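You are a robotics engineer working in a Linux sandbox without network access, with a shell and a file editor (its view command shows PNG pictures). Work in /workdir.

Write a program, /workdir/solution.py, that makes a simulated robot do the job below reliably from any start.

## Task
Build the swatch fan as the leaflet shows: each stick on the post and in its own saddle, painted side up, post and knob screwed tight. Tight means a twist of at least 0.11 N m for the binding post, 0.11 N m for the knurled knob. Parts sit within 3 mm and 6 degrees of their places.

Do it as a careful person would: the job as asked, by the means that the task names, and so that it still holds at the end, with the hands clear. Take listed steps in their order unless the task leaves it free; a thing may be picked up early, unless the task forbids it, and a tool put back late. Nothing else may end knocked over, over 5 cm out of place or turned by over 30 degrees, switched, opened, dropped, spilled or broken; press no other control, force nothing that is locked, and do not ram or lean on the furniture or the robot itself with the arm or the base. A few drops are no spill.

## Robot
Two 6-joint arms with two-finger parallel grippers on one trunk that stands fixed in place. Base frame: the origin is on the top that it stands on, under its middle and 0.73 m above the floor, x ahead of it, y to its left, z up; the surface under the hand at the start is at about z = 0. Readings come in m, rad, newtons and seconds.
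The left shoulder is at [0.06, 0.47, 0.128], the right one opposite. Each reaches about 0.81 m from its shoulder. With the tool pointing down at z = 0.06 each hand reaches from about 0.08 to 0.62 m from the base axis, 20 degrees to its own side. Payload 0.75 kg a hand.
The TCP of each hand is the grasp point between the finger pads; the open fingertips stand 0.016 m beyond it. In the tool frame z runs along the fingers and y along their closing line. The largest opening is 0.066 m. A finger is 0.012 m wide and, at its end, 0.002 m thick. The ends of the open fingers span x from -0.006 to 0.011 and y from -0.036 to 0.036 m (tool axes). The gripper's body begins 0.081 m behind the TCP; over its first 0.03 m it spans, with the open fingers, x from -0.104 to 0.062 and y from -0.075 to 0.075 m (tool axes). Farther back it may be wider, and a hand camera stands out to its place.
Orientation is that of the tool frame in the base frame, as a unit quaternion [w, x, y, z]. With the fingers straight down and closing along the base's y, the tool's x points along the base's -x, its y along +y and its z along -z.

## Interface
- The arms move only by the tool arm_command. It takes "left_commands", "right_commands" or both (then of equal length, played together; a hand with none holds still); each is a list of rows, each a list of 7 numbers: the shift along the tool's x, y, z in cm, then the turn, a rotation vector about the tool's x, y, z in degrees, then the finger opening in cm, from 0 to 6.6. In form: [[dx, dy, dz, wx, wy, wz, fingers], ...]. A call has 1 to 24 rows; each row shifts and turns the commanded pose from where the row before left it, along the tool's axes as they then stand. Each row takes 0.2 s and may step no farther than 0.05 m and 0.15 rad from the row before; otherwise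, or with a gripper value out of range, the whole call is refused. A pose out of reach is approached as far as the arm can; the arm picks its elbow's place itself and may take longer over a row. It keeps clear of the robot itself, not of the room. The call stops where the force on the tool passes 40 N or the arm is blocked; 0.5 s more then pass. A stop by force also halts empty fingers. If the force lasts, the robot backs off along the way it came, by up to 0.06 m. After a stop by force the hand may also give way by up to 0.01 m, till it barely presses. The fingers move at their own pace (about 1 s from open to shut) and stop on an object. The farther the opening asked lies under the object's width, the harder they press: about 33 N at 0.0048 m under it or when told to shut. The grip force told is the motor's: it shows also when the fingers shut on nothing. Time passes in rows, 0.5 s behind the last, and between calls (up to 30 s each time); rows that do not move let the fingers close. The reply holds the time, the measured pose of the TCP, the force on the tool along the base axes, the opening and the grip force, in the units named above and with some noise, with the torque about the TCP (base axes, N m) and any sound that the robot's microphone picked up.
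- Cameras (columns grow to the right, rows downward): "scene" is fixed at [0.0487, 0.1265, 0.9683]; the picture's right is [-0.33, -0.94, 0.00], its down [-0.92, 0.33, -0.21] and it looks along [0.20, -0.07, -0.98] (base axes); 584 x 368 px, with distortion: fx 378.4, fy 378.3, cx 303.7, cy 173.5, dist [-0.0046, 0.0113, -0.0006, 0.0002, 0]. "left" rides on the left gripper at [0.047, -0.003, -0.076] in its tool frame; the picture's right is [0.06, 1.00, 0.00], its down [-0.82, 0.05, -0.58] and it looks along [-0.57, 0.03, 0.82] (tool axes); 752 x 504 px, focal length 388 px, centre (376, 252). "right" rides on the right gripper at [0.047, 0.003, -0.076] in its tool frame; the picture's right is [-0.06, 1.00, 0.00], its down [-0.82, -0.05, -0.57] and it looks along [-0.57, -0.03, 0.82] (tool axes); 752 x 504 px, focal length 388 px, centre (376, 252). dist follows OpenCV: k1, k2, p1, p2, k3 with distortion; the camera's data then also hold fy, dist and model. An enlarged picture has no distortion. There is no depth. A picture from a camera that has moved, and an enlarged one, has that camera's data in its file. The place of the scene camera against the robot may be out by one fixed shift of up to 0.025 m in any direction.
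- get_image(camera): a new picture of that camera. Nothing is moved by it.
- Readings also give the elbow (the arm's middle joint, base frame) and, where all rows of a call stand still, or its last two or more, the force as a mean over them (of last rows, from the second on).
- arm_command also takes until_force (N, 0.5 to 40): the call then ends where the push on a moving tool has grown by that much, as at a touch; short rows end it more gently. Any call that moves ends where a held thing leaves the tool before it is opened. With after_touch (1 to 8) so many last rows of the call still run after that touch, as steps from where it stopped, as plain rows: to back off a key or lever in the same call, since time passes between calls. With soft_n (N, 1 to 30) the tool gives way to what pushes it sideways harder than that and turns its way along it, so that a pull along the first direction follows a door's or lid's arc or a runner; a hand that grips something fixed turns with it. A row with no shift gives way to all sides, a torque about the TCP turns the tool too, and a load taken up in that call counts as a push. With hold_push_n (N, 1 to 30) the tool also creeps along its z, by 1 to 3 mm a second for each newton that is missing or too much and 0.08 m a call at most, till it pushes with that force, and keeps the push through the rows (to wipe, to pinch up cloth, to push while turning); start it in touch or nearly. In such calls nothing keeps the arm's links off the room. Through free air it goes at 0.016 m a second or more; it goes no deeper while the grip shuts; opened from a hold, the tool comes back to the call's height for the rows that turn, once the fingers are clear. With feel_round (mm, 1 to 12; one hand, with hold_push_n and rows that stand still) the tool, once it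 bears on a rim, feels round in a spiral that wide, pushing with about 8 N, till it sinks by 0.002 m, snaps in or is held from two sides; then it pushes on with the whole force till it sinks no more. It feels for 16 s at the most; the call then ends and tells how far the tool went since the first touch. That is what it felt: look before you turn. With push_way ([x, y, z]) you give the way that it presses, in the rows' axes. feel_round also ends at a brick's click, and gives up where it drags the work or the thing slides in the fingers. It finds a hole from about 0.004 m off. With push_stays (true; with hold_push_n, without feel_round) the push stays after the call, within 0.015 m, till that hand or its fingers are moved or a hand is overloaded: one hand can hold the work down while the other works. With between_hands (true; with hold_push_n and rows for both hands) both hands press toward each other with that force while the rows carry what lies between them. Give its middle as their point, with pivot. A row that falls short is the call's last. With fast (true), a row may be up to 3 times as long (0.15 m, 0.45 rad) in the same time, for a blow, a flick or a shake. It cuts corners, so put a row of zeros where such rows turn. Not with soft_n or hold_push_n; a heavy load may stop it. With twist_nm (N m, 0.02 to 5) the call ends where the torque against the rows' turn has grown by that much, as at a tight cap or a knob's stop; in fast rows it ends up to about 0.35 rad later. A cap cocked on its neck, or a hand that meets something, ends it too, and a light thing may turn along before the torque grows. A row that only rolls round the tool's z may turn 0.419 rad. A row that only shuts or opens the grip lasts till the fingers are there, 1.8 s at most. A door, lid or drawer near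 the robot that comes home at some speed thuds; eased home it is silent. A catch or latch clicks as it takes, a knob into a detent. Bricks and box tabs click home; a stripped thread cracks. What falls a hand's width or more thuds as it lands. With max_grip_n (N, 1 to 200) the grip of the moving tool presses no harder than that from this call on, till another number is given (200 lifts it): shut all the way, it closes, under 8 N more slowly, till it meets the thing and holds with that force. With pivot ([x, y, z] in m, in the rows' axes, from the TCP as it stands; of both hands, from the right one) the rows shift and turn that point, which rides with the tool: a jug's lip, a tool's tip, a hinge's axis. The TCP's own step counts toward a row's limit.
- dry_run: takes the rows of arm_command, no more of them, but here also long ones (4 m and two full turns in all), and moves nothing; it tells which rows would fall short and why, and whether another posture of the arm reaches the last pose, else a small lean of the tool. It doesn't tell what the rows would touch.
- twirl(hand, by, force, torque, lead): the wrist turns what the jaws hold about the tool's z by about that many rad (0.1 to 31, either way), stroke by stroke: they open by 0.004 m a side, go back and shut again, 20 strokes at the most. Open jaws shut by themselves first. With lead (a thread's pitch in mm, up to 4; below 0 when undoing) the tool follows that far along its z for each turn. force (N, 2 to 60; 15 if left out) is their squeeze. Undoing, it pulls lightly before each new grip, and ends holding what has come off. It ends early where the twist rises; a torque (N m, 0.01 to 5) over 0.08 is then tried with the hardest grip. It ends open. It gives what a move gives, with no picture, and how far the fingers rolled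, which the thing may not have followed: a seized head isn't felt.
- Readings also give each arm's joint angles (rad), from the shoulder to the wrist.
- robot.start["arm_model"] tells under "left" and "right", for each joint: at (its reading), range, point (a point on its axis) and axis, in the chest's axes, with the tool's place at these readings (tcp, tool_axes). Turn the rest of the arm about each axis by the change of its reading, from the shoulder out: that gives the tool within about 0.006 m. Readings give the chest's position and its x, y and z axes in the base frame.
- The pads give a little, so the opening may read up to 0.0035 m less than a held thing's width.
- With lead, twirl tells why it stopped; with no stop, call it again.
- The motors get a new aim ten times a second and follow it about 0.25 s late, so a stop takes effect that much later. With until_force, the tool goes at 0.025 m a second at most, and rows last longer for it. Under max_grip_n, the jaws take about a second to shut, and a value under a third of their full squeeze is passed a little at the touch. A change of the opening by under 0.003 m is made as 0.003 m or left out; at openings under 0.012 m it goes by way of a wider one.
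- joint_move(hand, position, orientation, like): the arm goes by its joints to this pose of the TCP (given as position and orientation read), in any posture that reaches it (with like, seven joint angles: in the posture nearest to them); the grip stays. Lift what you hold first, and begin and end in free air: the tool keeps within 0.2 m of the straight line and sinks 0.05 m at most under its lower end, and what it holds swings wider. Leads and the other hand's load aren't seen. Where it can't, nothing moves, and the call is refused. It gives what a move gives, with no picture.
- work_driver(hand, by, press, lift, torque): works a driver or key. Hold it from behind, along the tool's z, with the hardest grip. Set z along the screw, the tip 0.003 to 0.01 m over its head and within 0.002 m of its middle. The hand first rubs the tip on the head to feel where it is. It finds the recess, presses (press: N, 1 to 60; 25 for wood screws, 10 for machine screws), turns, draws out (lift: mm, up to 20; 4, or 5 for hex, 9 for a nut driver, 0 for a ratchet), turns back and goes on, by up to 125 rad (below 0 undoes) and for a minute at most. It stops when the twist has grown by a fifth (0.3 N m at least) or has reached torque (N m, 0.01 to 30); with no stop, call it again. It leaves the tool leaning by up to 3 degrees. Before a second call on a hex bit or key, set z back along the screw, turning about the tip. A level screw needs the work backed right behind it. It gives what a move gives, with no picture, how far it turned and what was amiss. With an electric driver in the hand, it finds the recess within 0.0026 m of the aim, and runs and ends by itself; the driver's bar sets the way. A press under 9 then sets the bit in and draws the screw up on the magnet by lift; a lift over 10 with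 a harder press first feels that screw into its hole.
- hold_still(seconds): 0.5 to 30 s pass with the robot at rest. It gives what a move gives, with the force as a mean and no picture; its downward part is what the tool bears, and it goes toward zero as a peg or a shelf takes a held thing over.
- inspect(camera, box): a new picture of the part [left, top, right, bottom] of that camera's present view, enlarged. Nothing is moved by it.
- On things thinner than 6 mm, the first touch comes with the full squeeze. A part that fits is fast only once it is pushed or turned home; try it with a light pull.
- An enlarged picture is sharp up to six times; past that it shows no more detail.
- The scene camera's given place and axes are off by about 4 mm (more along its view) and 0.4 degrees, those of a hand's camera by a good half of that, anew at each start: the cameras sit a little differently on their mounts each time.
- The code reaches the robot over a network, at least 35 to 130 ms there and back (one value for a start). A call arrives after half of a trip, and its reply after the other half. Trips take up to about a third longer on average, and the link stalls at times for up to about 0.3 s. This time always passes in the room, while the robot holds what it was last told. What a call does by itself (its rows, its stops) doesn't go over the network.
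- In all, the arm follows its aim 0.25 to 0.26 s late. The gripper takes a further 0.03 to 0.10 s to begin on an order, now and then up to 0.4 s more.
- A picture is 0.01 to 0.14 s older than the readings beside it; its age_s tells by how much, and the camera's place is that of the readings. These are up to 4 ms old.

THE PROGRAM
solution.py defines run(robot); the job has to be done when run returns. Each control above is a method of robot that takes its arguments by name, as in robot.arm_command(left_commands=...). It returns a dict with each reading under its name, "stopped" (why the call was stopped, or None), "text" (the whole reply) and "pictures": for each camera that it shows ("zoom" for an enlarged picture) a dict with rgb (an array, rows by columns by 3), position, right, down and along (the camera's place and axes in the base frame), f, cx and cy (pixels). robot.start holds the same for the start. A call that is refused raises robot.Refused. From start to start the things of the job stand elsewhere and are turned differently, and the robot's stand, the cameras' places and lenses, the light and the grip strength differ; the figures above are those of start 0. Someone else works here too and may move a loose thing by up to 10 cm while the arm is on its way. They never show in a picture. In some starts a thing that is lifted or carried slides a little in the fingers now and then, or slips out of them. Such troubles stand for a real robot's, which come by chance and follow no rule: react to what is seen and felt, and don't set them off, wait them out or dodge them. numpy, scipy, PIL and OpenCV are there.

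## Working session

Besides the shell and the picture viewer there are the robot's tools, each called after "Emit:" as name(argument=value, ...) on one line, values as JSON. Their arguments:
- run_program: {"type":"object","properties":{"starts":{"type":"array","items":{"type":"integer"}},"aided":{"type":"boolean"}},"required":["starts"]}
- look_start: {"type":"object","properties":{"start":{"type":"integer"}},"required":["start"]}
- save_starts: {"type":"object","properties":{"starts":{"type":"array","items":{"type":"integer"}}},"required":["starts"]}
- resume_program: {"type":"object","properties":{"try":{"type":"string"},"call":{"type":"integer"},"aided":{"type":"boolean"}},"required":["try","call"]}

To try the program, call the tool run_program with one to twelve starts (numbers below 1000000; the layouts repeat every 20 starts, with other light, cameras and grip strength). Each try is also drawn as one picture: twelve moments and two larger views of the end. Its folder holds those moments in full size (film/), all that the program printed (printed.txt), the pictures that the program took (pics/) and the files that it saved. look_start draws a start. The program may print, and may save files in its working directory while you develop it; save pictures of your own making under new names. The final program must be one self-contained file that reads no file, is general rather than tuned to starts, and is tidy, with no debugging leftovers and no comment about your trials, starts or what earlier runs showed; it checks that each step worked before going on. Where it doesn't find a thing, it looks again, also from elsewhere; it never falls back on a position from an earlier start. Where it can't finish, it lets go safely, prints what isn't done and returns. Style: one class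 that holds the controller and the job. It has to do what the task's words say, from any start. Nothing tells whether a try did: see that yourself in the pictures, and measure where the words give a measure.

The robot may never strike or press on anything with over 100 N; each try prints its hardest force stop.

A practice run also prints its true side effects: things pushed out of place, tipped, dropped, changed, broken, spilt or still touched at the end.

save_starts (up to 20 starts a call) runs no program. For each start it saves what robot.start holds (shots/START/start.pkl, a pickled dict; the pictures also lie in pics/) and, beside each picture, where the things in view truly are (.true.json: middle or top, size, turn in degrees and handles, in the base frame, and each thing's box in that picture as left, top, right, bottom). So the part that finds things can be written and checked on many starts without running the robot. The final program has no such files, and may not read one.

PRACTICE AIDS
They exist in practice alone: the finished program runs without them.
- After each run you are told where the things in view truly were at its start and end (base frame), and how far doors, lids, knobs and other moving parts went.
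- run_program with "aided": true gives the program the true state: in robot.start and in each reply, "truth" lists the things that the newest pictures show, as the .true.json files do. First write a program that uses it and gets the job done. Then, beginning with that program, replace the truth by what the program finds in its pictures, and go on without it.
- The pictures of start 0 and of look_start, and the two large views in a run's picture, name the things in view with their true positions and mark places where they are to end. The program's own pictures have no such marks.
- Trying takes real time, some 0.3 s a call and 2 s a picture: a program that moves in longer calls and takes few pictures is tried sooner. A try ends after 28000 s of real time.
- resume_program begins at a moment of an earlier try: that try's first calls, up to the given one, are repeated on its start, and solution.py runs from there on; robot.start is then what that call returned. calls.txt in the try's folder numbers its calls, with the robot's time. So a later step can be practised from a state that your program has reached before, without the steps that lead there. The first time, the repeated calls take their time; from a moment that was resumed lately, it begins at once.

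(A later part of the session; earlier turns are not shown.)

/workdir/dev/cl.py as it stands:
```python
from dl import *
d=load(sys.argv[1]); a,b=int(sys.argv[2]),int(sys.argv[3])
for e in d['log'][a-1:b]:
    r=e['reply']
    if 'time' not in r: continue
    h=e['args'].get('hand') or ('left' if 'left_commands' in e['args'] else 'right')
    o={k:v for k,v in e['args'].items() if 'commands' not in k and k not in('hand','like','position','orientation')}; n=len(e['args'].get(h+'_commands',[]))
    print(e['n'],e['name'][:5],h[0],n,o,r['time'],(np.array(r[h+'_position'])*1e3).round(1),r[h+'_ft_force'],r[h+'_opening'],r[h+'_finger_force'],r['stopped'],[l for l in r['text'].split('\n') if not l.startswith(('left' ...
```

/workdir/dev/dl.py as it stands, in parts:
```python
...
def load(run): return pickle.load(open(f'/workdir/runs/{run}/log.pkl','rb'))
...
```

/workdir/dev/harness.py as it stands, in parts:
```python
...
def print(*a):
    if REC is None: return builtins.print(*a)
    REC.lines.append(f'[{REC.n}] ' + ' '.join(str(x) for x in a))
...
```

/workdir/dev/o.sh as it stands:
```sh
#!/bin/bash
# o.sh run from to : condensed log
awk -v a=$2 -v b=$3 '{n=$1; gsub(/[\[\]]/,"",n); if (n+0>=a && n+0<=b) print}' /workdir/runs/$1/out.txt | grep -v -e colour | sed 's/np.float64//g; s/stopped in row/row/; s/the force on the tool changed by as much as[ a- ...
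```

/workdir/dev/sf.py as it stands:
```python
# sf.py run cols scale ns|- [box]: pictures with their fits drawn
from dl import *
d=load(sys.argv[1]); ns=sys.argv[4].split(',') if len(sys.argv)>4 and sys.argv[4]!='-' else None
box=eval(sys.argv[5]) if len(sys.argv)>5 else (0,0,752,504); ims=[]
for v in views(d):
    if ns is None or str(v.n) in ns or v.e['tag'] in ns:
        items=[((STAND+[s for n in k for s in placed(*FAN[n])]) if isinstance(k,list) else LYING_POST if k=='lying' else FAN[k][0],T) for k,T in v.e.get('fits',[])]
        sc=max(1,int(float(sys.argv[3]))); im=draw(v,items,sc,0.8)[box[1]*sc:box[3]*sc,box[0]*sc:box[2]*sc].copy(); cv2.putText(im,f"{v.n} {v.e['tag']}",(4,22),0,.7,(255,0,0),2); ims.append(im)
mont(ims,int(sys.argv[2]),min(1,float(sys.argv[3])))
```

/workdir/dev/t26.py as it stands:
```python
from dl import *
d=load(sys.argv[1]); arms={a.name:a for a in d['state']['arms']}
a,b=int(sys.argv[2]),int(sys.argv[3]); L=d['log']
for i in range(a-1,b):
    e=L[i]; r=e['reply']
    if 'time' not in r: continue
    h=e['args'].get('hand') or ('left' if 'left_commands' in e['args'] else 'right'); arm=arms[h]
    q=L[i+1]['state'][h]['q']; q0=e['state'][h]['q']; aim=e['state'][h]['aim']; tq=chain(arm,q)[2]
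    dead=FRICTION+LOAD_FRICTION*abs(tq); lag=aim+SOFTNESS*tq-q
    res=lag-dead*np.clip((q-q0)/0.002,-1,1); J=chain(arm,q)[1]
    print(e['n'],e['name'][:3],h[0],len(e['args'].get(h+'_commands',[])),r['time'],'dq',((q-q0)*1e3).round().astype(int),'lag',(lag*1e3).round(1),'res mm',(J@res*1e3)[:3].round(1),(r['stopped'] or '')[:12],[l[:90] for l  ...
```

View /workdir/start0/pics/000_scene.png

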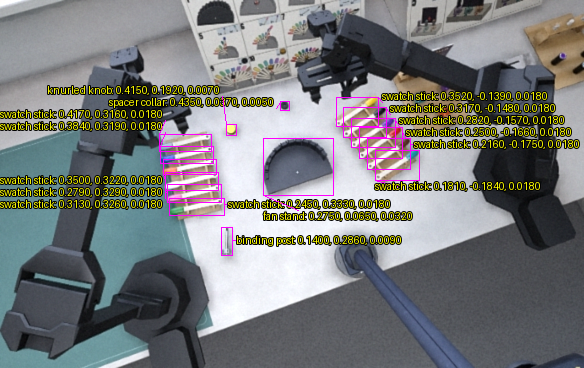

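```bash
cd /workdir/dev; ls ../runs | tail -8; ./o.sh 027_start4 640 700 220; python cl.py 027_start4 655 675; python t26.py 027_start4 655 670
```

```text
cal2
cal3
cal4
cal5
cal6
cal7
cal8
cal9
[640] stop: row 8 (right hand): force[-4.9, -6.5, 0.4] [0.08, -0.16, 0.05]
[640] table at 1.2 seen -0.2
[645] gripped knob 0.0252 [ 0.08 0.87 -1.42 -0.1 -0.09 0. ]
[651] sight knob part 0.68 129 [-0.51 -0.1 -0.81 0.09 0.53 0.25] fan 0.47 1511 [-0.31 -0.02 -0.71 0. -0.08 0.01] rel [-1.56 -1.61 0.01 0.87 0.38] z 90.7
[656] sight knob part 0.68 128 [ 0.02 -0.02 -0.08 -0.04 0.04 0.34] fan 0.48 1521 [ 0.03 0.02 0.17 -0.01 -0.1 -0.07] rel [ 0.03 -0.68 0.15 0.09 0.35] z 82.0
[658] sight knob part 0.66 127 [-1.09 0.01 0.26 0.1 0.75 -0.11] fan 0.5 1541 [-0.04 -0.12 -0.29 -0.03 0. 0.17] rel [-0.15 0.08 0.16 0.47 -0.19] z 77.9
[659] roll 2.84 from 0.24
[663] regrip 0.61 [-0.36 0.61 -1.91 -0. 0. 0. ] [ 0.54 3.5 77.71]
[664] roll 5.65 from 3.05
[669] regrip 0.61 [ 1.82 3.61 -1.27 0. 0. 0. ] [ 0.57 3.65 78.26]
[669] Setback with the knob: the right arm cannot reach along a line
655 arm_c r 1 {} 889.8 [192.7  14.5 102.6] [-1.7, -2.7, -2.0] 0.0252 22.0 None []
657 arm_c r 11 {} 892.8 [192.5  15.4  97.8] [1.4, 6.1, 12.8] 0.0252 22.2 None []
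659 joint r 0 {} 893.8 [192.4  15.3  98. ] [-0.3, -0.7, -1.8] 0.0252 22.3 None []
660 arm_c r 19 {'twist_nm': 0.08} 900.2 [191.4  13.4  98.2] [-0.4, -2.2, 0.9] 0.0252 21.5 None []
661 arm_c r 1 {'max_grip_n': 200} 901.1 [192.   14.3  98.3] [-1.0, -3.9, -1.0] 0.0391 0.0 None []
662 arm_c r 2 {} 901.9 [192.1  14.4  98.3] [-0.4, -3.2, -0.5] 0.0391 0.0 None []
664 arm_c r 1 {'max_grip_n': 24} 903.0 [191.9  15.3  98.2] [-0.7, 1.0, 0.0] 0.0252 22.2 None []
665 arm_c r 24 {'twist_nm': 0.08} 903.7 [191.9  15.4  98.2] [0.1, 4.7, 2.1] 0.0252 22.1 None []
666 arm_c r 14 {'twist_nm': 0.08} 904.5 [192.1  15.3  98.3] [-1.3, -1.4, 0.5] 0.0252 22.7 None []
667 arm_c r 1 {'max_grip_n': 200} 905.5 [195.4  16.1  98.5] [3.4, 8.7, 1.6] 0.0391 0.2 None []
668 arm_c r 2 {} 906.2 [195.8  15.9  98.4] [1.2, 5.4, 0.0] 0.0391 0.0 None []
670 joint l 0 {} 907.1 [245.2 426.5 300.7] [-0.5, -0.6, -0.1] 0.066 0.1 None []
671 joint r 0 {} 907.9 [196.6  15.7  98.3] [0.7, 1.9, -0.4] 0.0391 0.0 None []
672 arm_c l 1 {'max_grip_n': 200} 908.6 [245.2 426.5 300.7] [0.0, -0.3, 0.3] 0.066 0.0 None []
673 arm_c l 1 {'max_grip_n': 200} 909.4 [245.2 426.5 300.7] [-0.5, 0.2, -0.8] 0.066 0.1 None []
674 arm_c r 1 {'max_grip_n': 200} 910.1 [196.7  15.8  98.4] [1.1, 2.1, -0.4] 0.0391 0.1 None []
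675 arm_c r 1 {} 910.9 [196.7  15.8  98.4] [0.9, 2.0, -0.6] 0.0391 0.1 None []
655 arm r 1 889.8 dq [-3  0 -1  2 -1 -3] lag [-1.9  3.9 -9.5 -1.3  1.9 -4.6] res mm [-0.6  1.3 -0.3]  []
657 arm r 11 892.8 dq [  2   3  11  -4 -19   8] lag [  3.3  17.6  18.   -1.2 -11.6   7.3] res mm [ 0.5 -0.9 -5.4]  []
659 joi r 0 893.8 dq [ 0  0  0 -1  0  0] lag [-0.5  0.4 -0.1  1.2 -0.3 -0.4] res mm [ 0.4  0.  -1.5]  []
660 arm r 19 900.2 dq [  -1   -1    1    6    8 2811] lag [  0.5   1.1  -0.5  -2.7 -12.   28.1] res mm [-0.   4.  -2.1]  []
661 arm r 1 901.1 dq [-1  0  0  2 -5  3] lag [ 1.8  1.2 -0.4 -4.3 -6.8 25.5] res mm [-1.   1.4 -1. ]  []
662 arm r 2 901.9 dq [ 0  1 -1  0  0  0] lag [  2.    0.6   0.7  -4.6  -7.3 479.7] res mm [-0.1  0.4  0.2]  []
664 arm r 1 903.0 dq [ 0  1  0  2 -3  0] lag [  1.8   0.    1.1  -6.5  -4.6 479.8] res mm [ 0.9 -0.2  1. ]  []
665 arm r 24 903.7 dq [0 0 0 2 0 0] lag [   3.3    1.7    1.5  -12.5   -4.4 6136. ] res mm [ 0.1  0.1 -1.5]  []
666 arm r 14 904.5 dq [-3 -1  1  6 -1  0] lag [   6.1    2.5    0.3  -18.3   -3.4 6135.8] res mm [-1.6  1.6 -2.8]  []
667 arm r 1 905.5 dq [-6  0  0  2 -8  0] lag [  12.5    2.8    0.2  -20.2    5.1 6135.7] res mm [-5.2 -0.1 -2.5]  []
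668 arm r 2 906.2 dq [-1  0  0  0  0  1] lag [  13.6    2.7   -0.   -20.8    5.  6588.7] res mm [-4.7  0.2 -1.3]  []
670 joi l 0 907.1 dq [0 0 0 0 0 0] lag [0. 0. 0. 0. 0. 0.] res mm [0. 0. 0.]  []
```

```bash
cd /workdir/dev; ./o.sh 027_start1 600 640 220; python cl.py 027_start1 618 636; python - <<'E'
from dl import *
for s in range(1,5):
    d=load(f'027_start{s}'); print(s,[(a.name,round(a.axes[5]@a.tool[:3,2],2),a.limits[5]) for a in d['state']['arms']])
E
```

```text
[601] sight white part 0.58 319 [ 0.08 0.06 0.06 -0.02 -0.72 -0.08] fan 0.54 1701 [-0.15 0.12 -0.19 -0.04 0.04 -0.17] rel [ 0.82 0.31 0.12 -0.2 0.17] z 58.0
[605] sight white part 0.58 285 [-0.14 0.3 -0.83 -0.12 -0.91 0.28] fan 0.56 2393 [0.1 0.01 0.15 0.04 0.03 0.11] rel [-0.28 0.2 -0.12 -0.96 0.18] z 53.0
[605] place white [-0.22 0.2 -0.98 -0.12 -0.96 0.18]
[605] plan black ('right', (36.2), 'lean', 0, 'place', array([239., -32., 62.]), -78, 'from', -90)
[611] locate black 0.7 240 [ 0.1 0.37 -0.77 -0. -0. 0.02] [0.46 0.17 1.02] z 13.9
[613] locate black 0.69 298 [-0.12 0.06 0.85 -0. -0.01 0.14] [0.47 0.16 0.91] z 14.8
[618] gripped black 0.015 [-0.19 -0.26 0.86 0.08 -0.09 0.19]
[624] sight black part 0.62 315 [ 0.01 -0.13 -0.16 -0.04 0.4 0.05] fan 0.48 1474 [ 0.4 -0.03 -0.08 0.01 0.09 0.11] rel [ 2.01 -0.73 -0.02 1.11 0.01] z 93.1
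[630] sight black part 0.61 314 [ 0.26 -0.05 -0.24 0.1 -1.32 0.07] fan 0.49 1431 [ 0.06 0.06 0.06 -0. 0.09 -0.07] rel [ 1.01 -0.07 0.08 -0.47 0. ] z 82.4
[632] sight black part 0.61 314 [ 0.05 -0.04 -0.23 0.15 0.07 0.01] fan 0.5 1470 [-0.27 -0.14 0.08 -0.02 0.07 -0.01] rel [-0.36 0.07 0.36 0.86 0.35] z 78.2
[634] sight black part 0.21 305 [ 1.42 0.1 0.57 -0.04 -1.48 0.52] fan 0.48 1455 [ 0.4 0.12 -0.23 -0.02 0.08 -0.16] rel [-0.14 -0.24 0.4 0.03 0.69] z 71.7
[634] Setback with the black: the black has shifted in the fingers
618 arm_c r 1 {'max_grip_n': 200} 855.9 [ 302.9 -219.3   23.9] [1.7, 4.5, -0.4] 0.015 24.2 None []
619 arm_c r 4 {} 857.2 [ 301.5 -221.4   47.5] [-1.1, 0.7, -5.7] 0.015 25.2 None []
620 arm_c r 2 {} 858.2 [ 300.3 -222.8  120.1] [0.0, 0.4, -4.6] 0.015 25.4 None []
621 arm_c r 6 {} 860.0 [239.6 -37.3 122.6] [-2.9, -10.1, -2.3] 0.015 25.2 None []
622 arm_c r 1 {} 860.8 [242.6 -36.  103.3] [-0.4, 0.7, 3.2] 0.015 25.0 None []
623 joint r 0 {} 861.6 [242.7 -35.9 102.4] [0.4, 2.1, -1.2] 0.015 24.8 None []
625 arm_c r 2 {} 862.8 [244.  -34.9  92.7] [0.9, 0.3, 3.0] 0.015 25.1 None []
626 arm_c r 1 {} 863.6 [244.  -34.5  92.2] [0.1, -1.7, 1.5] 0.015 25.1 None []
627 arm_c r 1 {} 864.4 [243.6 -35.2  92. ] [-2.9, -8.2, -0.5] 0.015 24.7 None []
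628 arm_c r 1 {} 865.2 [243.9 -34.2  91.9] [-1.1, -2.4, 0.2] 0.015 25.3 None []
629 arm_c r 1 {} 865.9 [243.3 -34.6  92. ] [-0.9, -3.3, -1.5] 0.015 25.1 None []
631 arm_c r 9 {} 868.5 [243.1 -33.6  88.2] [0.4, 5.5, 9.3] 0.015 25.0 None []
633 arm_c r 9 {'until_force': 15} 871.2 [242.9 -32.5  80.8] [-1.4, -3.9, 14.9] 0.0136 23.6 None []
635 joint l 0 {} 872.2 [263.7 418.8 298.9] [-0.1, -1.4, 0.5] 0.066 0.0 None []
636 joint r 0 {} 873.0 [242.6 -32.5  80.3] [1.9, 4.8, 1.3] 0.0132 25.0 None []
1 [('left', np.float64(-1.0), array([-3.05,  3.05])), ('right', np.float64(1.0), array([-3.05,  3.05]))]
2 [('left', np.float64(-1.0), array([-3.05,  3.05])), ('right', np.float64(1.0), array([-3.05,  3.05]))]
3 [('left', np.float64(-1.0), array([-3.05,  3.05])), ('right', np.float64(1.0), array([-3.05,  3.05]))]
4 [('left', np.float64(-1.0), array([-3.05,  3.05])), ('right', np.float64(1.0), array([-3.05,  3.05]))]
```

```bash
cd /workdir/dev; ./o.sh 027_start2 72 140 260 | tail -22;  ./o.sh 027_start3 735 770 200; python cl.py 027_start3 755 767
```

```text
[83] locate post 0.48 245 [-1.58 -0.63 -1.44 -0. 0. 0.82] [0.38 0.3 0.58] z -0.6
[87] stop: row 8 (right hand): force[-1.8, -4.1, 0.1] [0.1, -0.05, 0.02]
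[89] stop: row 7 (right hand): force[0.2, 0.5, 0.0] [0.03, -0.12, -0.01]
[89] table at 1.8 seen -0.6
[91] gripped post 0.0047 [ 0.27 -0.55 -0.42 0.23 0.16 -0.04]
[98] stop: row 13 (right hand): force[-0.3, -0.8, 0.5] [0.06, -0.1, -0.1]
[100] stop: row 6 (right hand): force[1.2, -3.4, -0.3] [0.12, 0.07, 0.04]
[100] set down [-0.11 0.92 1.56 0.12 -0.09 0.08]
[105] plan post ('right', (38.3), 'lean', -35, 'place', array([122., -71., 2.]), 80, 'from', -140)
[109] locate post 0.62 195 [ 0.26 2.65 1.52 -0. 0. -1.95] [0.34 0.28 0.85] z 1.5
[111] locate post 0.55 250 [-0.09 -0.42 0.26 0. 0. 0.19] [0.37 0.25 0.71] z 1.8
[115] stop: row 8 (right hand): force[0.1, 1.0, -1.6] [0.1, -0.05, -0.03]
[117] stop: row 5 (right hand): force[0.3, 0.4, -1.9] [0.08, -0.09, 0.0]
[117] table at 3.2 seen 1.8
[119] gripped post 0.0051 [-1.18 -0.53 0.45 0.13 -0.25 -0.32]
[126] stop: row 14 (right hand): force[-1.5, 0.0, -2.6] [0.17, -0.1, 0.0]
[128] stop: row 7 (right hand): force[-0.2, 0.0, -2.0] [0.23, -0.04, -0.07]
[130] stop: row 7 (right hand): force[2.2, 0.6, -3.7] [0.26, 0.07, 0.01]
[130] set down [ 2.26 2.14 -0.05 0.75 0.16 -0.75]
[135] plan post ('left', (39.5), 'lean', 0, 'place', array([191., -35., 12.]), -81, 'from', -80)
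[138] Setback with the post: it found no way there; nothing moved
[138] Traceback (most recent call last):
[738] regrip 0.64 [ 0.21 0.4 0.31 -0. -0. -0. ] [ 0.75 -2.88 75.43]
[739] roll 5.19 from 2.59
[744] regrip 0.66 [ 0.94 -0.38 -0.11 0. -0. 0. ] [ 0.57 -3.07 74.73]
[745] roll 5.19 from 2.59
[750] regrip 0.62 [ 0.61 -0.2 -0.53 0. -0. 0. ] [ 0.54 -2.79 73.96]
[751] roll 5.19 from 2.59
[756] regrip 0.61 [ 0.27 -0.16 -0.68 -0. -0. -0. ] [ 0.66 -3.12 73.45]
[757] roll 5.19 from 2.59
[762] regrip 0.62 [ 0.64 -0.38 -1.22 0. -0. 0. ] [ 0.59 -3.04 72.52]
[763] roll 5.19 from 2.59
[765] stop: row 10 (left hand): the held thing left the tool; the commanded [0.4, -2.5, 1.2] [0.03, 0.09, 0.06]
[765] Setback with the knob: row 10 (left hand): the held thing left the tool; the commanded pose is now the measured one
755 arm_c l 13 {} 1059.1 [242.2 111.9  88.8] [2.9, -1.9, 0.6] 0.0393 0.2 None []
757 arm_c l 1 {'max_grip_n': 24} 1060.9 [242.2 111.7  88.8] [0.3, 0.3, -0.4] 0.0252 19.2 None []
758 arm_c l 24 {'twist_nm': 0.08} 1069.9 [242.5 112.7  88.5] [-0.1, 0.4, -0.1] 0.0252 19.8 None []
759 arm_c l 11 {'twist_nm': 0.08} 1073.7 [242.2 112.1  88.4] [0.1, 1.6, -0.9] 0.0252 19.5 None []
760 arm_c l 1 {'max_grip_n': 200} 1075.0 [242.1 112.   88.4] [-0.1, 1.2, -1.4] 0.0393 0.0 None []
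761 arm_c l 13 {} 1078.3 [242.2 111.6  88.5] [2.1, -2.6, -1.0] 0.0393 0.1 None []
763 arm_c l 1 {'max_grip_n': 24} 1080.0 [241.9 111.7  88.6] [-0.2, -0.2, 0.7] 0.0252 19.1 None []
764 arm_c l 24 {'twist_nm': 0.08} 1084.8 [226.9 107.7  88.5] [0.4, -2.5, 1.2] 0.0 25.5 stopped in row 10 (left hand): the held thing left the tool; the commanded pose is now the measured one ['stopped in row 10 (left hand): the held thing left the tool; the commanded pose is now the measured one']
765 joint l 0 {} 1085.6 [226.9 107.6  88.4] [0.4, -0.6, -0.3] 0.0 25.9 None []
766 joint l 0 {} 1086.3 [226.9 107.6  88.5] [0.8, -0.6, -1.1] 0.0 25.9 None []
767 joint r 0 {} 1087.1 [ 253.9 -423.5  303. ] [0.7, 0.3, -0.4] 0.066 0.0 None []
```

```bash
cd /workdir/dev; python - <<'E'
from dl import *
d=load('027_start3')
for e in d['log'][755:790]:
    t=e['reply'].get('truth') or []
    x=[(a['name'],np.round(np.array(a['centre'])*1e3,1).tolist(),a.get('turn')) for a in t if a['name'] in('fan stand','knurled knob','binding post')]
    if x: print(e['n'],e['name'],x)
print(d['log'][761]['reply']['truth'][0])
print(d['log'][763]['reply']['text'][:900])
E
ls /workdir/runs/027_start3; cat /workdir/runs/027_start3/printed.txt | tail -5
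```

```text
756 get_image [('binding post', [243.0, 117.0, 46.0], None), ('knurled knob', [243.0, 117.0, 79.0], None), ('fan stand', [273.0, 116.0, 32.0], None)]
757 arm_command [('binding post', [243.0, 117.0, 46.0], None), ('knurled knob', [243.0, 117.0, 79.0], None), ('fan stand', [273.0, 116.0, 32.0], None)]
758 arm_command [('binding post', [243.0, 117.0, 46.0], None), ('knurled knob', [243.0, 117.0, 78.0], None), ('fan stand', [273.0, 116.0, 32.0], None)]
759 arm_command [('binding post', [243.0, 117.0, 46.0], None), ('knurled knob', [243.0, 117.0, 78.0], None), ('fan stand', [273.0, 116.0, 32.0], None)]
760 arm_command [('binding post', [243.0, 117.0, 46.0], None), ('knurled knob', [243.0, 117.0, 78.0], None), ('fan stand', [273.0, 116.0, 32.0], None)]
761 arm_command [('binding post', [243.0, 117.0, 46.0], None), ('knurled knob', [243.0, 117.0, 78.0], None), ('fan stand', [273.0, 116.0, 32.0], None)]
762 get_image [('binding post', [243.0, 117.0, 46.0], None), ('knurled knob', [243.0, 117.0, 78.0], None), ('fan stand', [273.0, 116.0, 32.0], None)]
763 arm_command [('binding post', [243.0, 117.0, 46.0], None), ('knurled knob', [243.0, 117.0, 78.0], None), ('fan stand', [273.0, 116.0, 32.0], None)]
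764 arm_command [('binding post', [247.0, 112.0, 46.0], None), ('knurled knob', [247.0, 112.0, 78.0], None), ('fan stand', [277.0, 113.0, 32.0], None)]
765 joint_move [('binding post', [247.0, 112.0, 46.0], None), ('knurled knob', [247.0, 112.0, 78.0], None), ('fan stand', [277.0, 113.0, 32.0], None)]
766 joint_move [('binding post', [247.0, 112.0, 46.0], None), ('knurled knob', [247.0, 112.0, 78.0], None), ('fan stand', [277.0, 113.0, 32.0], None)]
767 joint_move [('binding post', [247.0, 112.0, 46.0], None), ('knurled knob', [247.0, 112.0, 78.0], None), ('fan stand', [277.0, 113.0, 32.0], None)]
768 arm_command [('binding post', [247.0, 112.0, 46.0], None), ('knurled knob', [247.0, 112.0, 78.0], None), ('fan stand', [277.0, 113.0, 32.0], None)]
769 arm_command [('binding post', [247.0, 112.0, 46.0], None), ('knurled knob', [247.0, 112.0, 78.0], None), ('fan stand', [277.0, 113.0, 32.0], None)]
770 arm_command [('binding post', [247.0, 112.0, 46.0], None), ('knurled knob', [247.0, 112.0, 78.0], None), ('fan stand', [277.0, 113.0, 32.0], None)]
771 arm_command [('binding post', [247.0, 112.0, 46.0], None), ('knurled knob', [247.0, 112.0, 78.0], None), ('fan stand', [277.0, 113.0, 32.0], None)]
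772 arm_command [('binding post', [247.0, 112.0, 46.0], None), ('knurled knob', [247.0, 112.0, 78.0], None), ('fan stand', [277.0, 113.0, 32.0], None)]
773 arm_command [('binding post', [247.0, 112.0, 46.0], None), ('knurled knob', [247.0, 112.0, 78.0], None), ('fan stand', [277.0, 113.0, 32.0], None)]
774 get_image [('binding post', [247.0, 112.0, 46.0], None), ('knurled knob', [247.0, 112.0, 78.0], None), ('fan stand', [277.0, 113.0, 32.0], None)]
775 arm_command [('binding post', [247.0, 112.0, 46.0], None), ('knurled knob', [247.0, 112.0, 78.0], None)]
776 get_image [('binding post', [247.0, 112.0, 46.0], None), ('knurled knob', [247.0, 112.0, 78.0], None)]
777 arm_command [('binding post', [247.0, 112.0, 46.0], None), ('knurled knob', [247.0, 112.0, 78.0], None)]
778 get_image [('binding post', [247.0, 112.0, 46.0], None), ('knurled knob', [247.0, 112.0, 78.0], None)]
779 arm_command [('binding post', [247.0, 112.0, 46.0], None), ('knurled knob', [247.0, 112.0, 78.0], None)]
780 get_image [('binding post', [247.0, 112.0, 46.0], None), ('knurled knob', [247.0, 112.0, 78.0], None)]
781 arm_command [('binding post', [247.0, 112.0, 46.0], None), ('knurled knob', [247.0, 112.0, 78.0], None)]
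782 get_image [('binding post', [247.0, 112.0, 46.0], None), ('knurled knob', [247.0, 112.0, 78.0], None)]
783 arm_command [('binding post', [247.0, 112.0, 46.0], None), ('knurled knob', [247.0, 112.0, 78.0], None)]
784 arm_command [('binding post', [247.0, 112.0, 46.0], None), ('knurled knob', [247.0, 112.0, 78.0], None)]
785 get_image [('binding post', [247.0, 112.0, 46.0], None), ('knurled knob', [247.0, 112.0, 78.0], None)]
786 arm_command [('binding post', [247.0, 112.0, 46.0], None), ('knurled knob', [247.0, 112.0, 78.0], None)]
787 arm_command [('binding post', [247.0, 112.0, 46.0], None), ('knurled knob', [247.0, 112.0, 78.0], None)]
788 get_image [('binding post', [247.0, 112.0, 46.0], None), ('knurled knob', [247.0, 112.0, 78.0], None)]
789 arm_command [('binding post', [247.0, 112.0, 46.0], None), ('knurled knob', [247.0, 112.0, 78.0], None)]
790 arm_command [('binding post', [247.0, 112.0, 46.0], None), ('knurled knob', [247.0, 112.0, 78.0], None)]
{'name': 'swatch stick', 'centre': [0.259, 0.175, 0.027], 'size': [0.136, 0.017, 0.005], 'yaw': 76.0, 'tilt': 0, 'foot_top_z': [0.024, 0.03]}
time: 1084.8
left_position: [0.2269, 0.1077, 0.0885]
left_orientation: [0.005, -0.011, 1.0, 0.0]
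left_ft_force: [0.4, -2.5, 1.2]
left_ft_torque: [0.03, 0.09, 0.06]
left_opening: 0.0
left_finger_force: 25.5
left_joint angles: [1.143, 0.218, 0.0, 1.765, -0.01, 1.155, 1.169]
left_elbow: [0.111, 0.358, 0.4081]
right_position: [0.254, -0.4235, 0.303]
right_orientation: [0.009, -0.004, 1.0, -0.023]
right_ft_force: [0.2, 0.7, -0.1]
right_ft_torque: [0.0, 0.03, 0.01]
right_opening: 0.066
right_finger_force: 0.1
right_joint angles: [0.284, -0.494, 0.0, 1.789, -0.051, 1.843, 0.26]
right_elbow: [-0.0257, -0.495, 0.4202]
left joints allow a turn about the tool's z of: [4.189, -1.745]
chest position: [0.0, -0.0, 0.1279]
chest axes: [[1.0, 0.0, 0.0], [0.0, 1.0, 0.0], [0.0, 0.0, 1.0]]
stopped in row 10 (left hand): the held thing left the tool; the commanded pose is now the measured one
calls.txt
film
film.png
log.pkl
out.txt
pics
printed.txt
solution.py
  File "solution.py", line 1329, in build
    raise Setback(f"the {name} is nowhere to be seen")
<run_path>.Setback: the knob is nowhere to be seen

built 14 ['[81] Setback with the post: the post is not where it was', '[765] Setback with the knob: stopped in row 10 (left hand): the held thing left the tool; ', '[806] Setback with the knob: the knob is nowhere to be seen', '[848] Setback with the knob: the knob is nowhere to be seen'] calls 848 cpu 88
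```

```bash
cd /workdir/dev; for s in 1 3 4; do echo == $s; grep -E "roll|twist|stop: .*twist|regrip" ../runs/027_start$s/out.txt | awk '{n=$1; gsub(/[\[\]]/,"",n); if (n+0<260) print}' | sed 's/   */ /g' | awk '/twist [-0-9]/{printf "%s ", $3; next} {print ""; printf "%s", substr($0,1,150)}' ; echo; done; python - <<'E'
from dl import *
import glob
for r in sorted(glob.glob('/workdir/runs/02[3-7]*')):
    try: d=load(r.split('/')[-1])
    except Exception as ex: continue
    for h in('left','right'):
        f=[e['reply'][h+'_finger_force'] for e in d['log'] if 'time' in e['reply'] and e['reply'][h+'_opening']<0.03]
        if f: print(r[-10:],h,np.percentile(f,[50,90,100]))
E
```

```text
== 1

[164] roll 3.09 from 0.49
[168] regrip 0.48 [ 0.51 0. -0.52 -0.02 0. -0. ] [-0.39 -2.27 17.66]
[169] roll 5.19 from 2.59
[174] regrip 0.56 [ 1.23 -1.81 -1. -0.01 -0. -0. ] [-0.31 -1.82 16.79]
[179] regrip 0.58 [-0.01 0.13 -1.23 -0.06 0.51 -0.09] [-0.15 -1.67 16.61]
[180] roll 5.18 from 2.58
[185] regrip 0.49 [-0.31 0.7 -2.19 -0. 0. 0. ] [-1. -0.49 16.79]
[190] regrip 0.52 [-0.05 0.71 -1.32 0.04 0.01 0.07] [-0.84 -0.33 15.8 ]
[191] roll 5.19 from 2.59
[196] regrip 0.5 [ 0.15 -0.76 -1.5 -0.02 0. 0. ] [-1.18 -0.31 15.07]
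[197] roll 5.19 from 2.59
[202] regrip 0.49 [ 1.2 0.04 -1.34 -0.01 0. 0. ] [-1.2 -0.38 15.58]
[210] regrip 0.48 [-0.69 -0.39 -0.79 0.47 -0.34 -0.1 ] [-1.3 -0.07 14.86]0.07 0.09 0.16 0.06 0.15 0.39 0.37 
== 3

[185] roll 3.08 from 0.48
[189] regrip 0.52 [-0.24 -0.42 -1.15 -0.02 0. 0. ] [ 0.31 -0.71 16.53]
[190] roll 5.19 from 2.59
[195] regrip 0.48 [ 0.03 -0.42 -1.61 -0.02 0. -0. ] [ 0.2 -0.56 15.96]
[196] roll 5.19 from 2.59
[201] regrip 0.46 [ 0.14 -0.26 -0.96 -0. -0. 0. ] [ 0.23 -0.96 16.62]
[202] roll 5.19 from 2.59
[207] regrip 0.41 [-0.32 -0.6 -1.05 -0.02 0. 0. ] [-0.07 -0.85 16.21]
[208] roll 5.19 from 2.59
[213] regrip 0.44 [-0.73 -0.98 -1.46 -0.01 0. -0. ] [-0.06 -0.89 16.21]
[215] regrip 0.5 [ 0.24 -0.17 -1.93 0.45 1.08 -0.03] [-0.02 -0.31 14.71]0.04 0.11 0.09 0.13 0.07 0.27 0.3 0.26 0.3 0.3 
== 4

[135] roll 2.42 from -0.18
[139] regrip 0.5 [ 0.63 0.2 -0.29 0.01 0. -0. ] [-0.53 -0.03 15.35]
[140] roll 5.19 from 2.59
[145] regrip 0.52 [ 0.01 -0.07 -0.66 0. 0. -0. ] [-0.44 0.26 14.85]
[146] roll 5.19 from 2.59
[151] regrip 0.47 [ 0.48 -0.45 -1.25 0.01 0. 0. ] [-0.21 0.19 14.29]
[152] roll 5.19 from 2.59
[157] regrip 0.45 [-0.15 0.07 -0.74 0.01 -0. 0. ] [-0.54 -0.08 14.7 ]
[158] roll 5.19 from 2.59
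[163] regrip 0.43 [-0.89 0.23 -0.79 0.01 -0. -0. ] [-0.44 -0.26 14.48]0.11 0.07 0.1 0.1 0.11 0.29 0.25 0.22 0.21 0.24 0.23 0.22 0.23 0.25 0.26 0.24 0.25 0.3 0.29 
023_start0 left [33.   33.45 33.7 ]
024_start0 left [33.   33.27 33.6 ]
024_start0 right [33.1 33.4 33.6]
025_start0 left [32.9 33.4 33.8]
025_start0 right [33.05 33.19 33.2 ]
026_start0 left [33.  33.3 33.8]
027_start1 left [25.  25.3 25.7]
027_start1 right [25.  25.3 25.7]
027_start2 right [22.65 23.3  23.5 ]
027_start3 left [32.9 33.3 33.8]
027_start4 left [22.  22.3 23. ]
027_start4 right [22.05 22.5  22.7 ]
```

```bash
cd /workdir/dev; cat > t28.py <<'E'
from dl import *
d=load(sys.argv[1]); a,b=int(sys.argv[2]),int(sys.argv[3])
for e in d['log'][a-1:b]:
    r=e['reply']
    if 'time' not in r: continue
    h=e['args'].get('hand') or ('left' if 'left_commands' in e['args'] else 'right')
    t=r.get('truth') or []
    x=[(a['name'][-4:],np.round(np.array(a['centre'])*1e3).astype(int).tolist(),a.get('yaw'),a.get('tilt')) for a in t if a['name'] in('fan stand','knurled knob','binding post') and (a['name']!='knurled knob' or a['centre'][2]>0.05)]
    print(e['n'],len(e['args'].get(h+'_commands',[])),'q6',r[h+'_joint angles'][6],(np.array(r[h+'_position'])*1e3).round(1),'tz',r[h+'_ft_torque'][2],r[h+'_opening'],r[h+'_finger_force'],(r['stopped'] or '')[11:40],x)
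E
python t28.py 027_start4 158 186; python t28.py 027_start3 208 230
```

```text
158 1 q6 2.592 [199.2  21.5  34.1] tz -0.11 0.0241 21.8  [('post', [195, 16, 46], 161.0, 0), ('tand', [225, 16, 32], -91.0, 0)]
159 24 q6 1.836 [199.2  21.5  34.1] tz -0.27 0.0245 21.6 row 6 (left hand): the torque [('post', [195, 16, 46], 117.0, 0), ('tand', [225, 16, 32], -91.0, 0)]
160 0 q6 1.838 [199.2  21.5  34.1] tz -0.01 0.0241 22.1  [('post', [195, 16, 46], 117.0, 0), ('tand', [225, 16, 32], -91.0, 0)]
161 1 q6 1.838 [199.2  21.6  34.2] tz -0.01 0.0394 0.1  [('post', [195, 16, 46], 117.0, 0), ('tand', [225, 16, 32], -91.0, 0)]
162 2 q6 2.59 [199.3  21.6  34. ] tz -0.07 0.0394 0.2  [('post', [195, 16, 46], 117.0, 0), ('tand', [225, 16, 32], -91.0, 0)]
164 1 q6 2.559 [199.2  21.8  34.1] tz 0.11 0.0394 0.0  [('post', [195, 16, 46], 117.0, 0), ('tand', [225, 16, 32], -91.0, 0)]
165 1 q6 2.508 [199.2  21.9  34.2] tz 0.07 0.0394 0.1  [('post', [195, 16, 46], 117.0, 0), ('tand', [225, 16, 32], -91.0, 0)]
166 1 q6 2.456 [199.2  21.8  34.3] tz 0.1 0.0394 0.1  [('post', [195, 16, 46], 117.0, 0), ('tand', [225, 16, 32], -91.0, 0)]
167 1 q6 2.407 [199.2  21.9  34.3] tz 0.1 0.0394 0.0  [('post', [195, 16, 46], 117.0, 0), ('tand', [225, 16, 32], -91.0, 0)]
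168 1 q6 2.354 [199.2  21.8  34.4] tz 0.11 0.0394 0.0  [('post', [195, 16, 46], 117.0, 0), ('tand', [225, 16, 32], -91.0, 0)]
169 1 q6 2.349 [199.5  21.8  34.4] tz 0.08 0.0241 21.9  [('post', [195, 16, 46], 117.0, 0), ('tand', [225, 16, 32], -91.0, 0)]
170 1 q6 2.311 [199.5  21.8  34.5] tz 0.29 0.0241 22.6  [('post', [195, 16, 46], 117.0, 0), ('tand', [225, 16, 32], -91.0, 0)]
171 1 q6 2.258 [199.6  21.8  34.5] tz 0.25 0.0241 21.9  [('post', [195, 16, 46], 116.0, 0), ('tand', [225, 16, 32], -91.0, 0)]
172 1 q6 2.208 [199.6  21.8  34.5] tz 0.22 0.0241 22.1  [('post', [195, 16, 46], 116.0, 0), ('tand', [225, 16, 32], -91.0, 0)]
173 1 q6 2.161 [199.6  21.8  34.5] tz 0.21 0.0241 22.5  [('post', [195, 16, 46], 116.0, 0), ('tand', [225, 16, 32], -91.0, 0)]
174 1 q6 2.107 [199.6  21.7  34.5] tz 0.24 0.0241 21.7  [('post', [195, 16, 46], 116.0, 0), ('tand', [225, 16, 32], -91.0, 0)]
175 1 q6 2.059 [199.6  21.7  34.5] tz 0.23 0.0241 22.1  [('post', [195, 16, 46], 116.0, 0), ('tand', [225, 16, 32], -91.0, 0)]
176 1 q6 2.007 [199.7  21.9  34.8] tz 0.22 0.0241 22.3  [('post', [195, 16, 46], 116.0, 0), ('tand', [225, 16, 32], -91.0, 0)]
177 1 q6 1.963 [199.7  21.9  34.8] tz 0.23 0.0241 22.2  [('post', [195, 16, 46], 116.0, 0), ('tand', [225, 16, 32], -91.0, 0)]
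178 1 q6 1.913 [199.7  21.8  34.8] tz 0.25 0.0241 21.8  [('post', [195, 16, 46], 116.0, 0), ('tand', [225, 16, 32], -91.0, 0)]
179 1 q6 1.859 [199.7  21.8  34.8] tz 0.26 0.0241 22.0  [('post', [195, 16, 46], 116.0, 0), ('tand', [225, 16, 32], -91.0, 0)]
180 1 q6 1.812 [199.7  21.8  34.9] tz 0.24 0.0245 22.0  [('post', [195, 16, 46], 116.0, 0), ('tand', [225, 16, 32], -91.0, 0)]
181 1 q6 1.759 [199.8  21.8  34.9] tz 0.25 0.0245 22.1  [('post', [195, 16, 46], 116.0, 0), ('tand', [225, 16, 32], -91.0, 0)]
182 1 q6 1.716 [199.8  21.8  34.9] tz 0.3 0.0245 22.0  [('post', [195, 16, 46], 115.0, 0), ('tand', [225, 16, 32], -91.0, 0)]
183 1 q6 1.663 [199.8  21.8  34.9] tz 0.29 0.0241 22.2  [('post', [195, 16, 46], 114.0, 0), ('tand', [225, 16, 32], -91.0, 0)]
184 1 q6 1.653 [199.8  21.8  35. ] tz 0.09 0.0394 0.0  [('post', [195, 16, 46], 114.0, 0), ('tand', [225, 16, 32], -91.0, 0)]
185 3 q6 1.653 [200.3  21.7  59.8] tz -0.03 0.0394 0.1  [('post', [195, 16, 46], 114.0, 0), ('tand', [225, 16, 32], -91.0, 0)]
186 1 q6 1.653 [199.8  21.   60.7] tz 0.01 0.066 0.1  [('post', [195, 16, 46], 114.0, 0), ('tand', [225, 16, 32], -91.0, 0)]
208 1 q6 2.592 [243.  110.9  31.9] tz -0.02 0.0243 19.5  [('post', [245, 116, 46], 130.0, 0), ('tand', [275, 116, 32], -91.0, 0)]
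209 24 q6 1.976 [243.8 112.   32.4] tz -0.15 0.0243 18.9 row 6 (left hand): the torque [('post', [245, 116, 46], 123.0, 0), ('tand', [275, 116, 32], -91.0, 0)]
210 0 q6 1.976 [243.8 112.   32.4] tz 0.01 0.0243 19.5  [('post', [245, 116, 46], 123.0, 0), ('tand', [275, 116, 32], -91.0, 0)]
211 1 q6 1.976 [243.5 111.9  32.5] tz 0.01 0.0393 0.1  [('post', [245, 116, 46], 123.0, 0), ('tand', [275, 116, 32], -91.0, 0)]
212 2 q6 2.587 [244.  111.4  32.3] tz -0.08 0.0393 0.0  [('post', [245, 116, 46], 123.0, 0), ('tand', [275, 116, 32], -91.0, 0)]
214 1 q6 2.585 [243.  111.1  31.2] tz 0.06 0.0393 0.0  [('post', [245, 116, 46], 123.0, 0), ('tand', [275, 116, 32], -91.0, 0)]
216 1 q6 2.529 [242.2 111.2  30.9] tz 0.04 0.0393 0.0  [('post', [245, 116, 46], 123.0, 0), ('tand', [275, 116, 32], -91.0, 0)]
217 1 q6 2.482 [242.5 110.7  31. ] tz 0.11 0.0393 0.1  [('post', [245, 116, 46], 123.0, 0), ('tand', [275, 116, 32], -91.0, 0)]
218 1 q6 2.433 [242.  111.8  30.6] tz 0.09 0.0393 0.1  [('post', [245, 116, 46], 123.0, 0), ('tand', [275, 116, 32], -91.0, 0)]
219 1 q6 2.388 [242.3 111.3  30.7] tz 0.13 0.0393 0.0  [('post', [245, 116, 46], 123.0, 0), ('tand', [275, 116, 32], -91.0, 0)]
220 1 q6 2.34 [242.9 112.   30.7] tz 0.07 0.0393 0.1  [('post', [245, 116, 46], 123.0, 0), ('tand', [275, 116, 32], -91.0, 0)]
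221 1 q6 2.33 [242.7 112.4  30.8] tz 0.09 0.024 32.9  [('post', [244, 117, 46], 123.0, 0), ('tand', [274, 116, 32], -91.0, 0)]
222 1 q6 2.292 [242.7 112.4  30.8] tz 0.27 0.024 32.8  [('post', [244, 117, 46], 121.0, 0), ('tand', [274, 116, 32], -91.0, 0)]
223 1 q6 2.246 [242.7 112.3  30.8] tz 0.3 0.024 33.3  [('post', [244, 117, 46], 119.0, 0), ('tand', [274, 116, 32], -91.0, 0)]
224 1 q6 2.194 [242.5 112.   30.8] tz 0.26 0.024 32.8  [('post', [244, 117, 46], 118.0, 0), ('tand', [274, 116, 32], -91.0, 0)]
225 1 q6 2.14 [242.3 113.   30.7] tz 0.3 0.024 33.2  [('post', [244, 117, 46], 117.0, 0), ('tand', [274, 116, 32], -92.0, 0)]
226 1 q6 2.091 [242.2 112.9  30.7] tz 0.3 0.024 33.3  [('post', [244, 117, 46], 117.0, 0), ('tand', [274, 116, 32], -92.0, 0)]
227 1 q6 2.08 [242.3 112.8  30.8] tz 0.15 0.039 0.0  [('post', [244, 118, 46], 117.0, 0), ('tand', [274, 116, 32], -92.0, 0)]
228 3 q6 2.08 [241.8 113.4  54.7] tz 0.0 0.039 0.1  [('post', [244, 118, 46], 117.0, 0), ('tand', [274, 116, 32], -92.0, 0)]
229 1 q6 2.08 [241.8 113.2  55.4] tz -0.01 0.066 0.0  [('post', [244, 118, 46], 117.0, 0), ('tand', [274, 116, 32], -92.0, 0)]
```

```bash
cd /workdir/dev; ls ../runs/027_start2/film; python cl.py 027_start2 133 140; tail -3 ../runs/027_start2/calls.txt; python sf.py 027_start1 2 2 632,634 "(220,130,560,400)"
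```

```text
00_0s.png
01_21s.png
02_34s.png
03_55s.png
04_73s.png
05_87s.png
06_110s.png
07_126s.png
08_163s.png
09_191s.png
10_213s.png
11_247s.png
133 arm_c r 5 {} 238.5 [ 105.1 -104.    98.7] [1.2, 6.1, -3.7] 0.0499 0.1 None []
134 arm_c r 1 {} 239.2 [ 108.6 -104.9  129.5] [1.5, -1.7, -5.0] 0.0499 0.2 None []
135 arm_c r 1 {'max_grip_n': 200} 240.2 [ 106.9 -104.6  130.5] [-1.6, 0.5, -4.5] 0.0659 0.1 None []
136 arm_c r 15 {} 241.7 [ 110.9 -128.4  143.7] [-0.6, 0.1, -5.4] 0.0659 0.1 None []
137 arm_c l 16 {} 245.5 [120.5 -78.5 124.8] [-1.6, 29.0, -3.0] 0.0659 0.1 None []
138 arm_c l 2 {} 246.4 [129.3 -86.2  84. ] [2.3, -3.6, 15.9] 0.0659 0.1 None []
136 241.7 s arm_command
137 245.5 s arm_command
138 246.4 s arm_command
```

View /workdir/tmp/m.png

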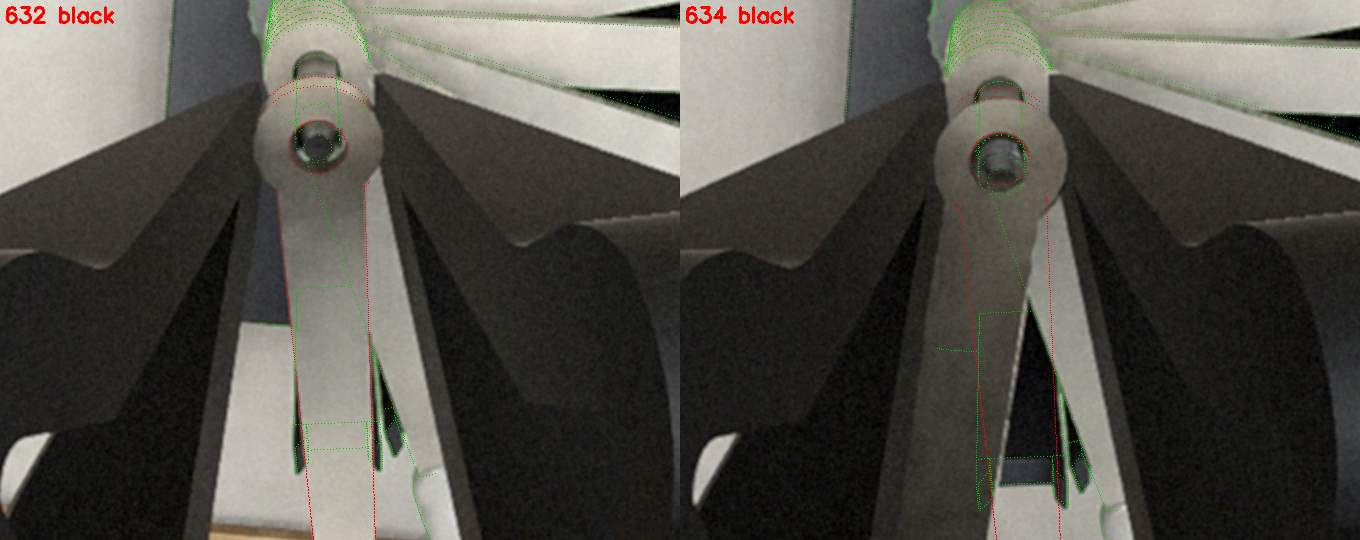

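```bash
cd /workdir/dev; python - <<'E'
from dl import *
d=load('027_start2')
for i in (134,135,136,137):
    e=d['log'][i]; print(e['n'], [l for l in e['reply']['text'].split('\n') if not l.startswith(('chest','truth','left_or','right_or','left_op','right_op','left_fi','right_fi'))], e['reply']['stopped'])
print(np.array(d['log'][135]['args']['right_commands']).round(1))
print(d['log'][135]['state']['right']['q'],d['log'][135]['state']['right']['aim'])
print([(a.name,a.limits.round(2).tolist()) for a in d['state']['arms']])
E
```

```text
135 ['time: 240.2', 'left_position: [0.2409, 0.4134, 0.2949]', 'left_ft_force: [-1.2, 0.6, -0.8]', 'left_mean force: [-0.07, -0.02, 0.18]', 'left_ft_torque: [0.0, -0.03, 0.02]', 'left_joint angles: [0.253, -0.527, 0.0, 1.838, 0.049, 1.836, 0.257]', 'left_elbow: [-0.0359, 0.4951, 0.4172]', 'right_position: [0.1069, -0.1046, 0.1305]', 'right_ft_force: [-1.6, 0.5, -4.5]', 'right_mean force: [-0.98, -0.39, -5.4]', 'right_ft_torque: [-0.08, -0.06, 0.01]', 'right_joint angles: [1.47, -0.271, 0.0, 2.615, 0.168, -0.293, -0.148]', 'right_elbow: [0.058, -0.492, 0.4332]', "right joints allow a turn about the tool's z of: [3.142, -2.967]"] None
136 ['time: 241.7', 'left_position: [0.2409, 0.4134, 0.2949]', 'left_ft_force: [0.1, -0.1, 0.0]', 'left_ft_torque: [-0.03, -0.03, 0.01]', 'left_joint angles: [0.253, -0.527, 0.0, 1.838, 0.049, 1.836, 0.257]', 'left_elbow: [-0.0359, 0.4951, 0.4172]', 'right_position: [0.1109, -0.1284, 0.1437]', 'right_ft_force: [-0.6, 0.1, -5.4]', 'right_ft_torque: [0.15, -0.03, 0.01]', 'right_joint angles: [1.424, -0.415, 0.0, 2.604, 0.031, -0.04, 0.047]', 'right_elbow: [0.0499, -0.5359, 0.427]', "right hand out of reach, approached as far as the arm can: row 2 (row 2: the arm can't take that pose from this posture; short by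 0.026 m and 0.105 rad)", "right joints allow a turn about the tool's z of: [3.665, -3.491]"] None
137 ['time: 245.5', 'left_position: [0.1205, -0.0785, 0.1248]', 'left_ft_force: [-1.6, 29.0, -3.0]', 'left_ft_torque: [-1.55, 0.1, 0.22]', 'left_joint angles: [1.445, 0.792, 0.0, 0.686, 0.044, 1.676, 0.07]', 'left_elbow: [0.0921, 0.217, 0.296]', 'right_position: [0.112, -0.1295, 0.1447]', 'right_ft_force: [-0.5, -8.7, -2.5]', 'right_ft_torque: [1.26, -0.1, -0.06]', 'right_joint angles: [1.421, -0.421, 0.0, 2.599, 0.049, -0.023, 0.04]', 'right_elbow: [0.05, -0.5371, 0.4261]', "left joints allow a turn about the tool's z of: [2.967, -2.967]"] None
138 ['time: 246.4', 'left_position: [0.1293, -0.0862, 0.084]', 'left_ft_force: [2.3, -3.6, 15.9]', 'left_ft_torque: [-1.04, 0.2, -0.1]', 'left_joint angles: [1.431, 0.789, 0.0, 0.829, 0.047, 1.494, 0.056]', 'left_elbow: [0.096, 0.218, 0.2969]', 'right_position: [0.1097, -0.1341, 0.1339]', 'right_ft_force: [-1.5, -6.2, -9.7]', 'right_ft_torque: [0.44, -0.03, 0.02]', 'right_joint angles: [1.424, -0.412, 0.0, 2.609, 0.049, -0.003, 0.035]', 'right_elbow: [0.05, -0.535, 0.4269]', "left joints allow a turn about the tool's z of: [2.967, -2.967]"] None
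[[-0.1 -0.1 -2.1 -1.6  4.9  3.9  6.6]
 [-0.1 -2.5 -2.5  6.   3.6  3.7  6.6]
 [-0.4 -2.4 -2.   5.   3.3  3.9  6.6]
 [ 0.2 -1.5 -2.3  2.2  4.2  3.7  6.6]
 [-0.1 -2.2 -1.8  3.9  3.7  4.6  6.6]
 [ 0.2 -1.9 -2.1  3.1  3.9  4.5  6.6]
 [-0.1 -2.4 -1.6  3.8  3.7  5.1  6.6]
 [ 0.1 -2.2 -1.8  3.2  3.8  5.1  6.6]
 [-0.2 -2.5 -1.4  3.7  3.8  5.6  6.6]
 [-0.1 -2.4 -1.5  3.2  3.9  5.7  6.6]
 [-0.5 -2.5 -1.2  3.5  3.7  6.1  6.6]
 [-0.3 -2.5 -1.3  3.   3.9  6.3  6.6]
 [-0.6 -1.6 -0.7  2.1  2.5  4.6  6.6]
 [-0.5 -1.6 -0.7  1.9  2.6  4.7  6.6]
 [-0.5 -1.7 -0.7  1.7  2.7  4.7  6.6]]
[ 1.47 -0.27  2.62  0.17 -0.29 -0.15] [ 0.28 -0.5   1.79 -0.05  1.79  0.31]
[('left', [[-3.05, 3.05], [-1.82, 1.22], [0.03, 3.11], [-3.05, 3.05], [-1.83, 2.2], [-3.05, 3.05]]), ('right', [[-3.05, 3.05], [-1.82, 1.22], [0.03, 3.11], [-3.05, 3.05], [-1.83, 2.2], [-3.05, 3.05]])]
```

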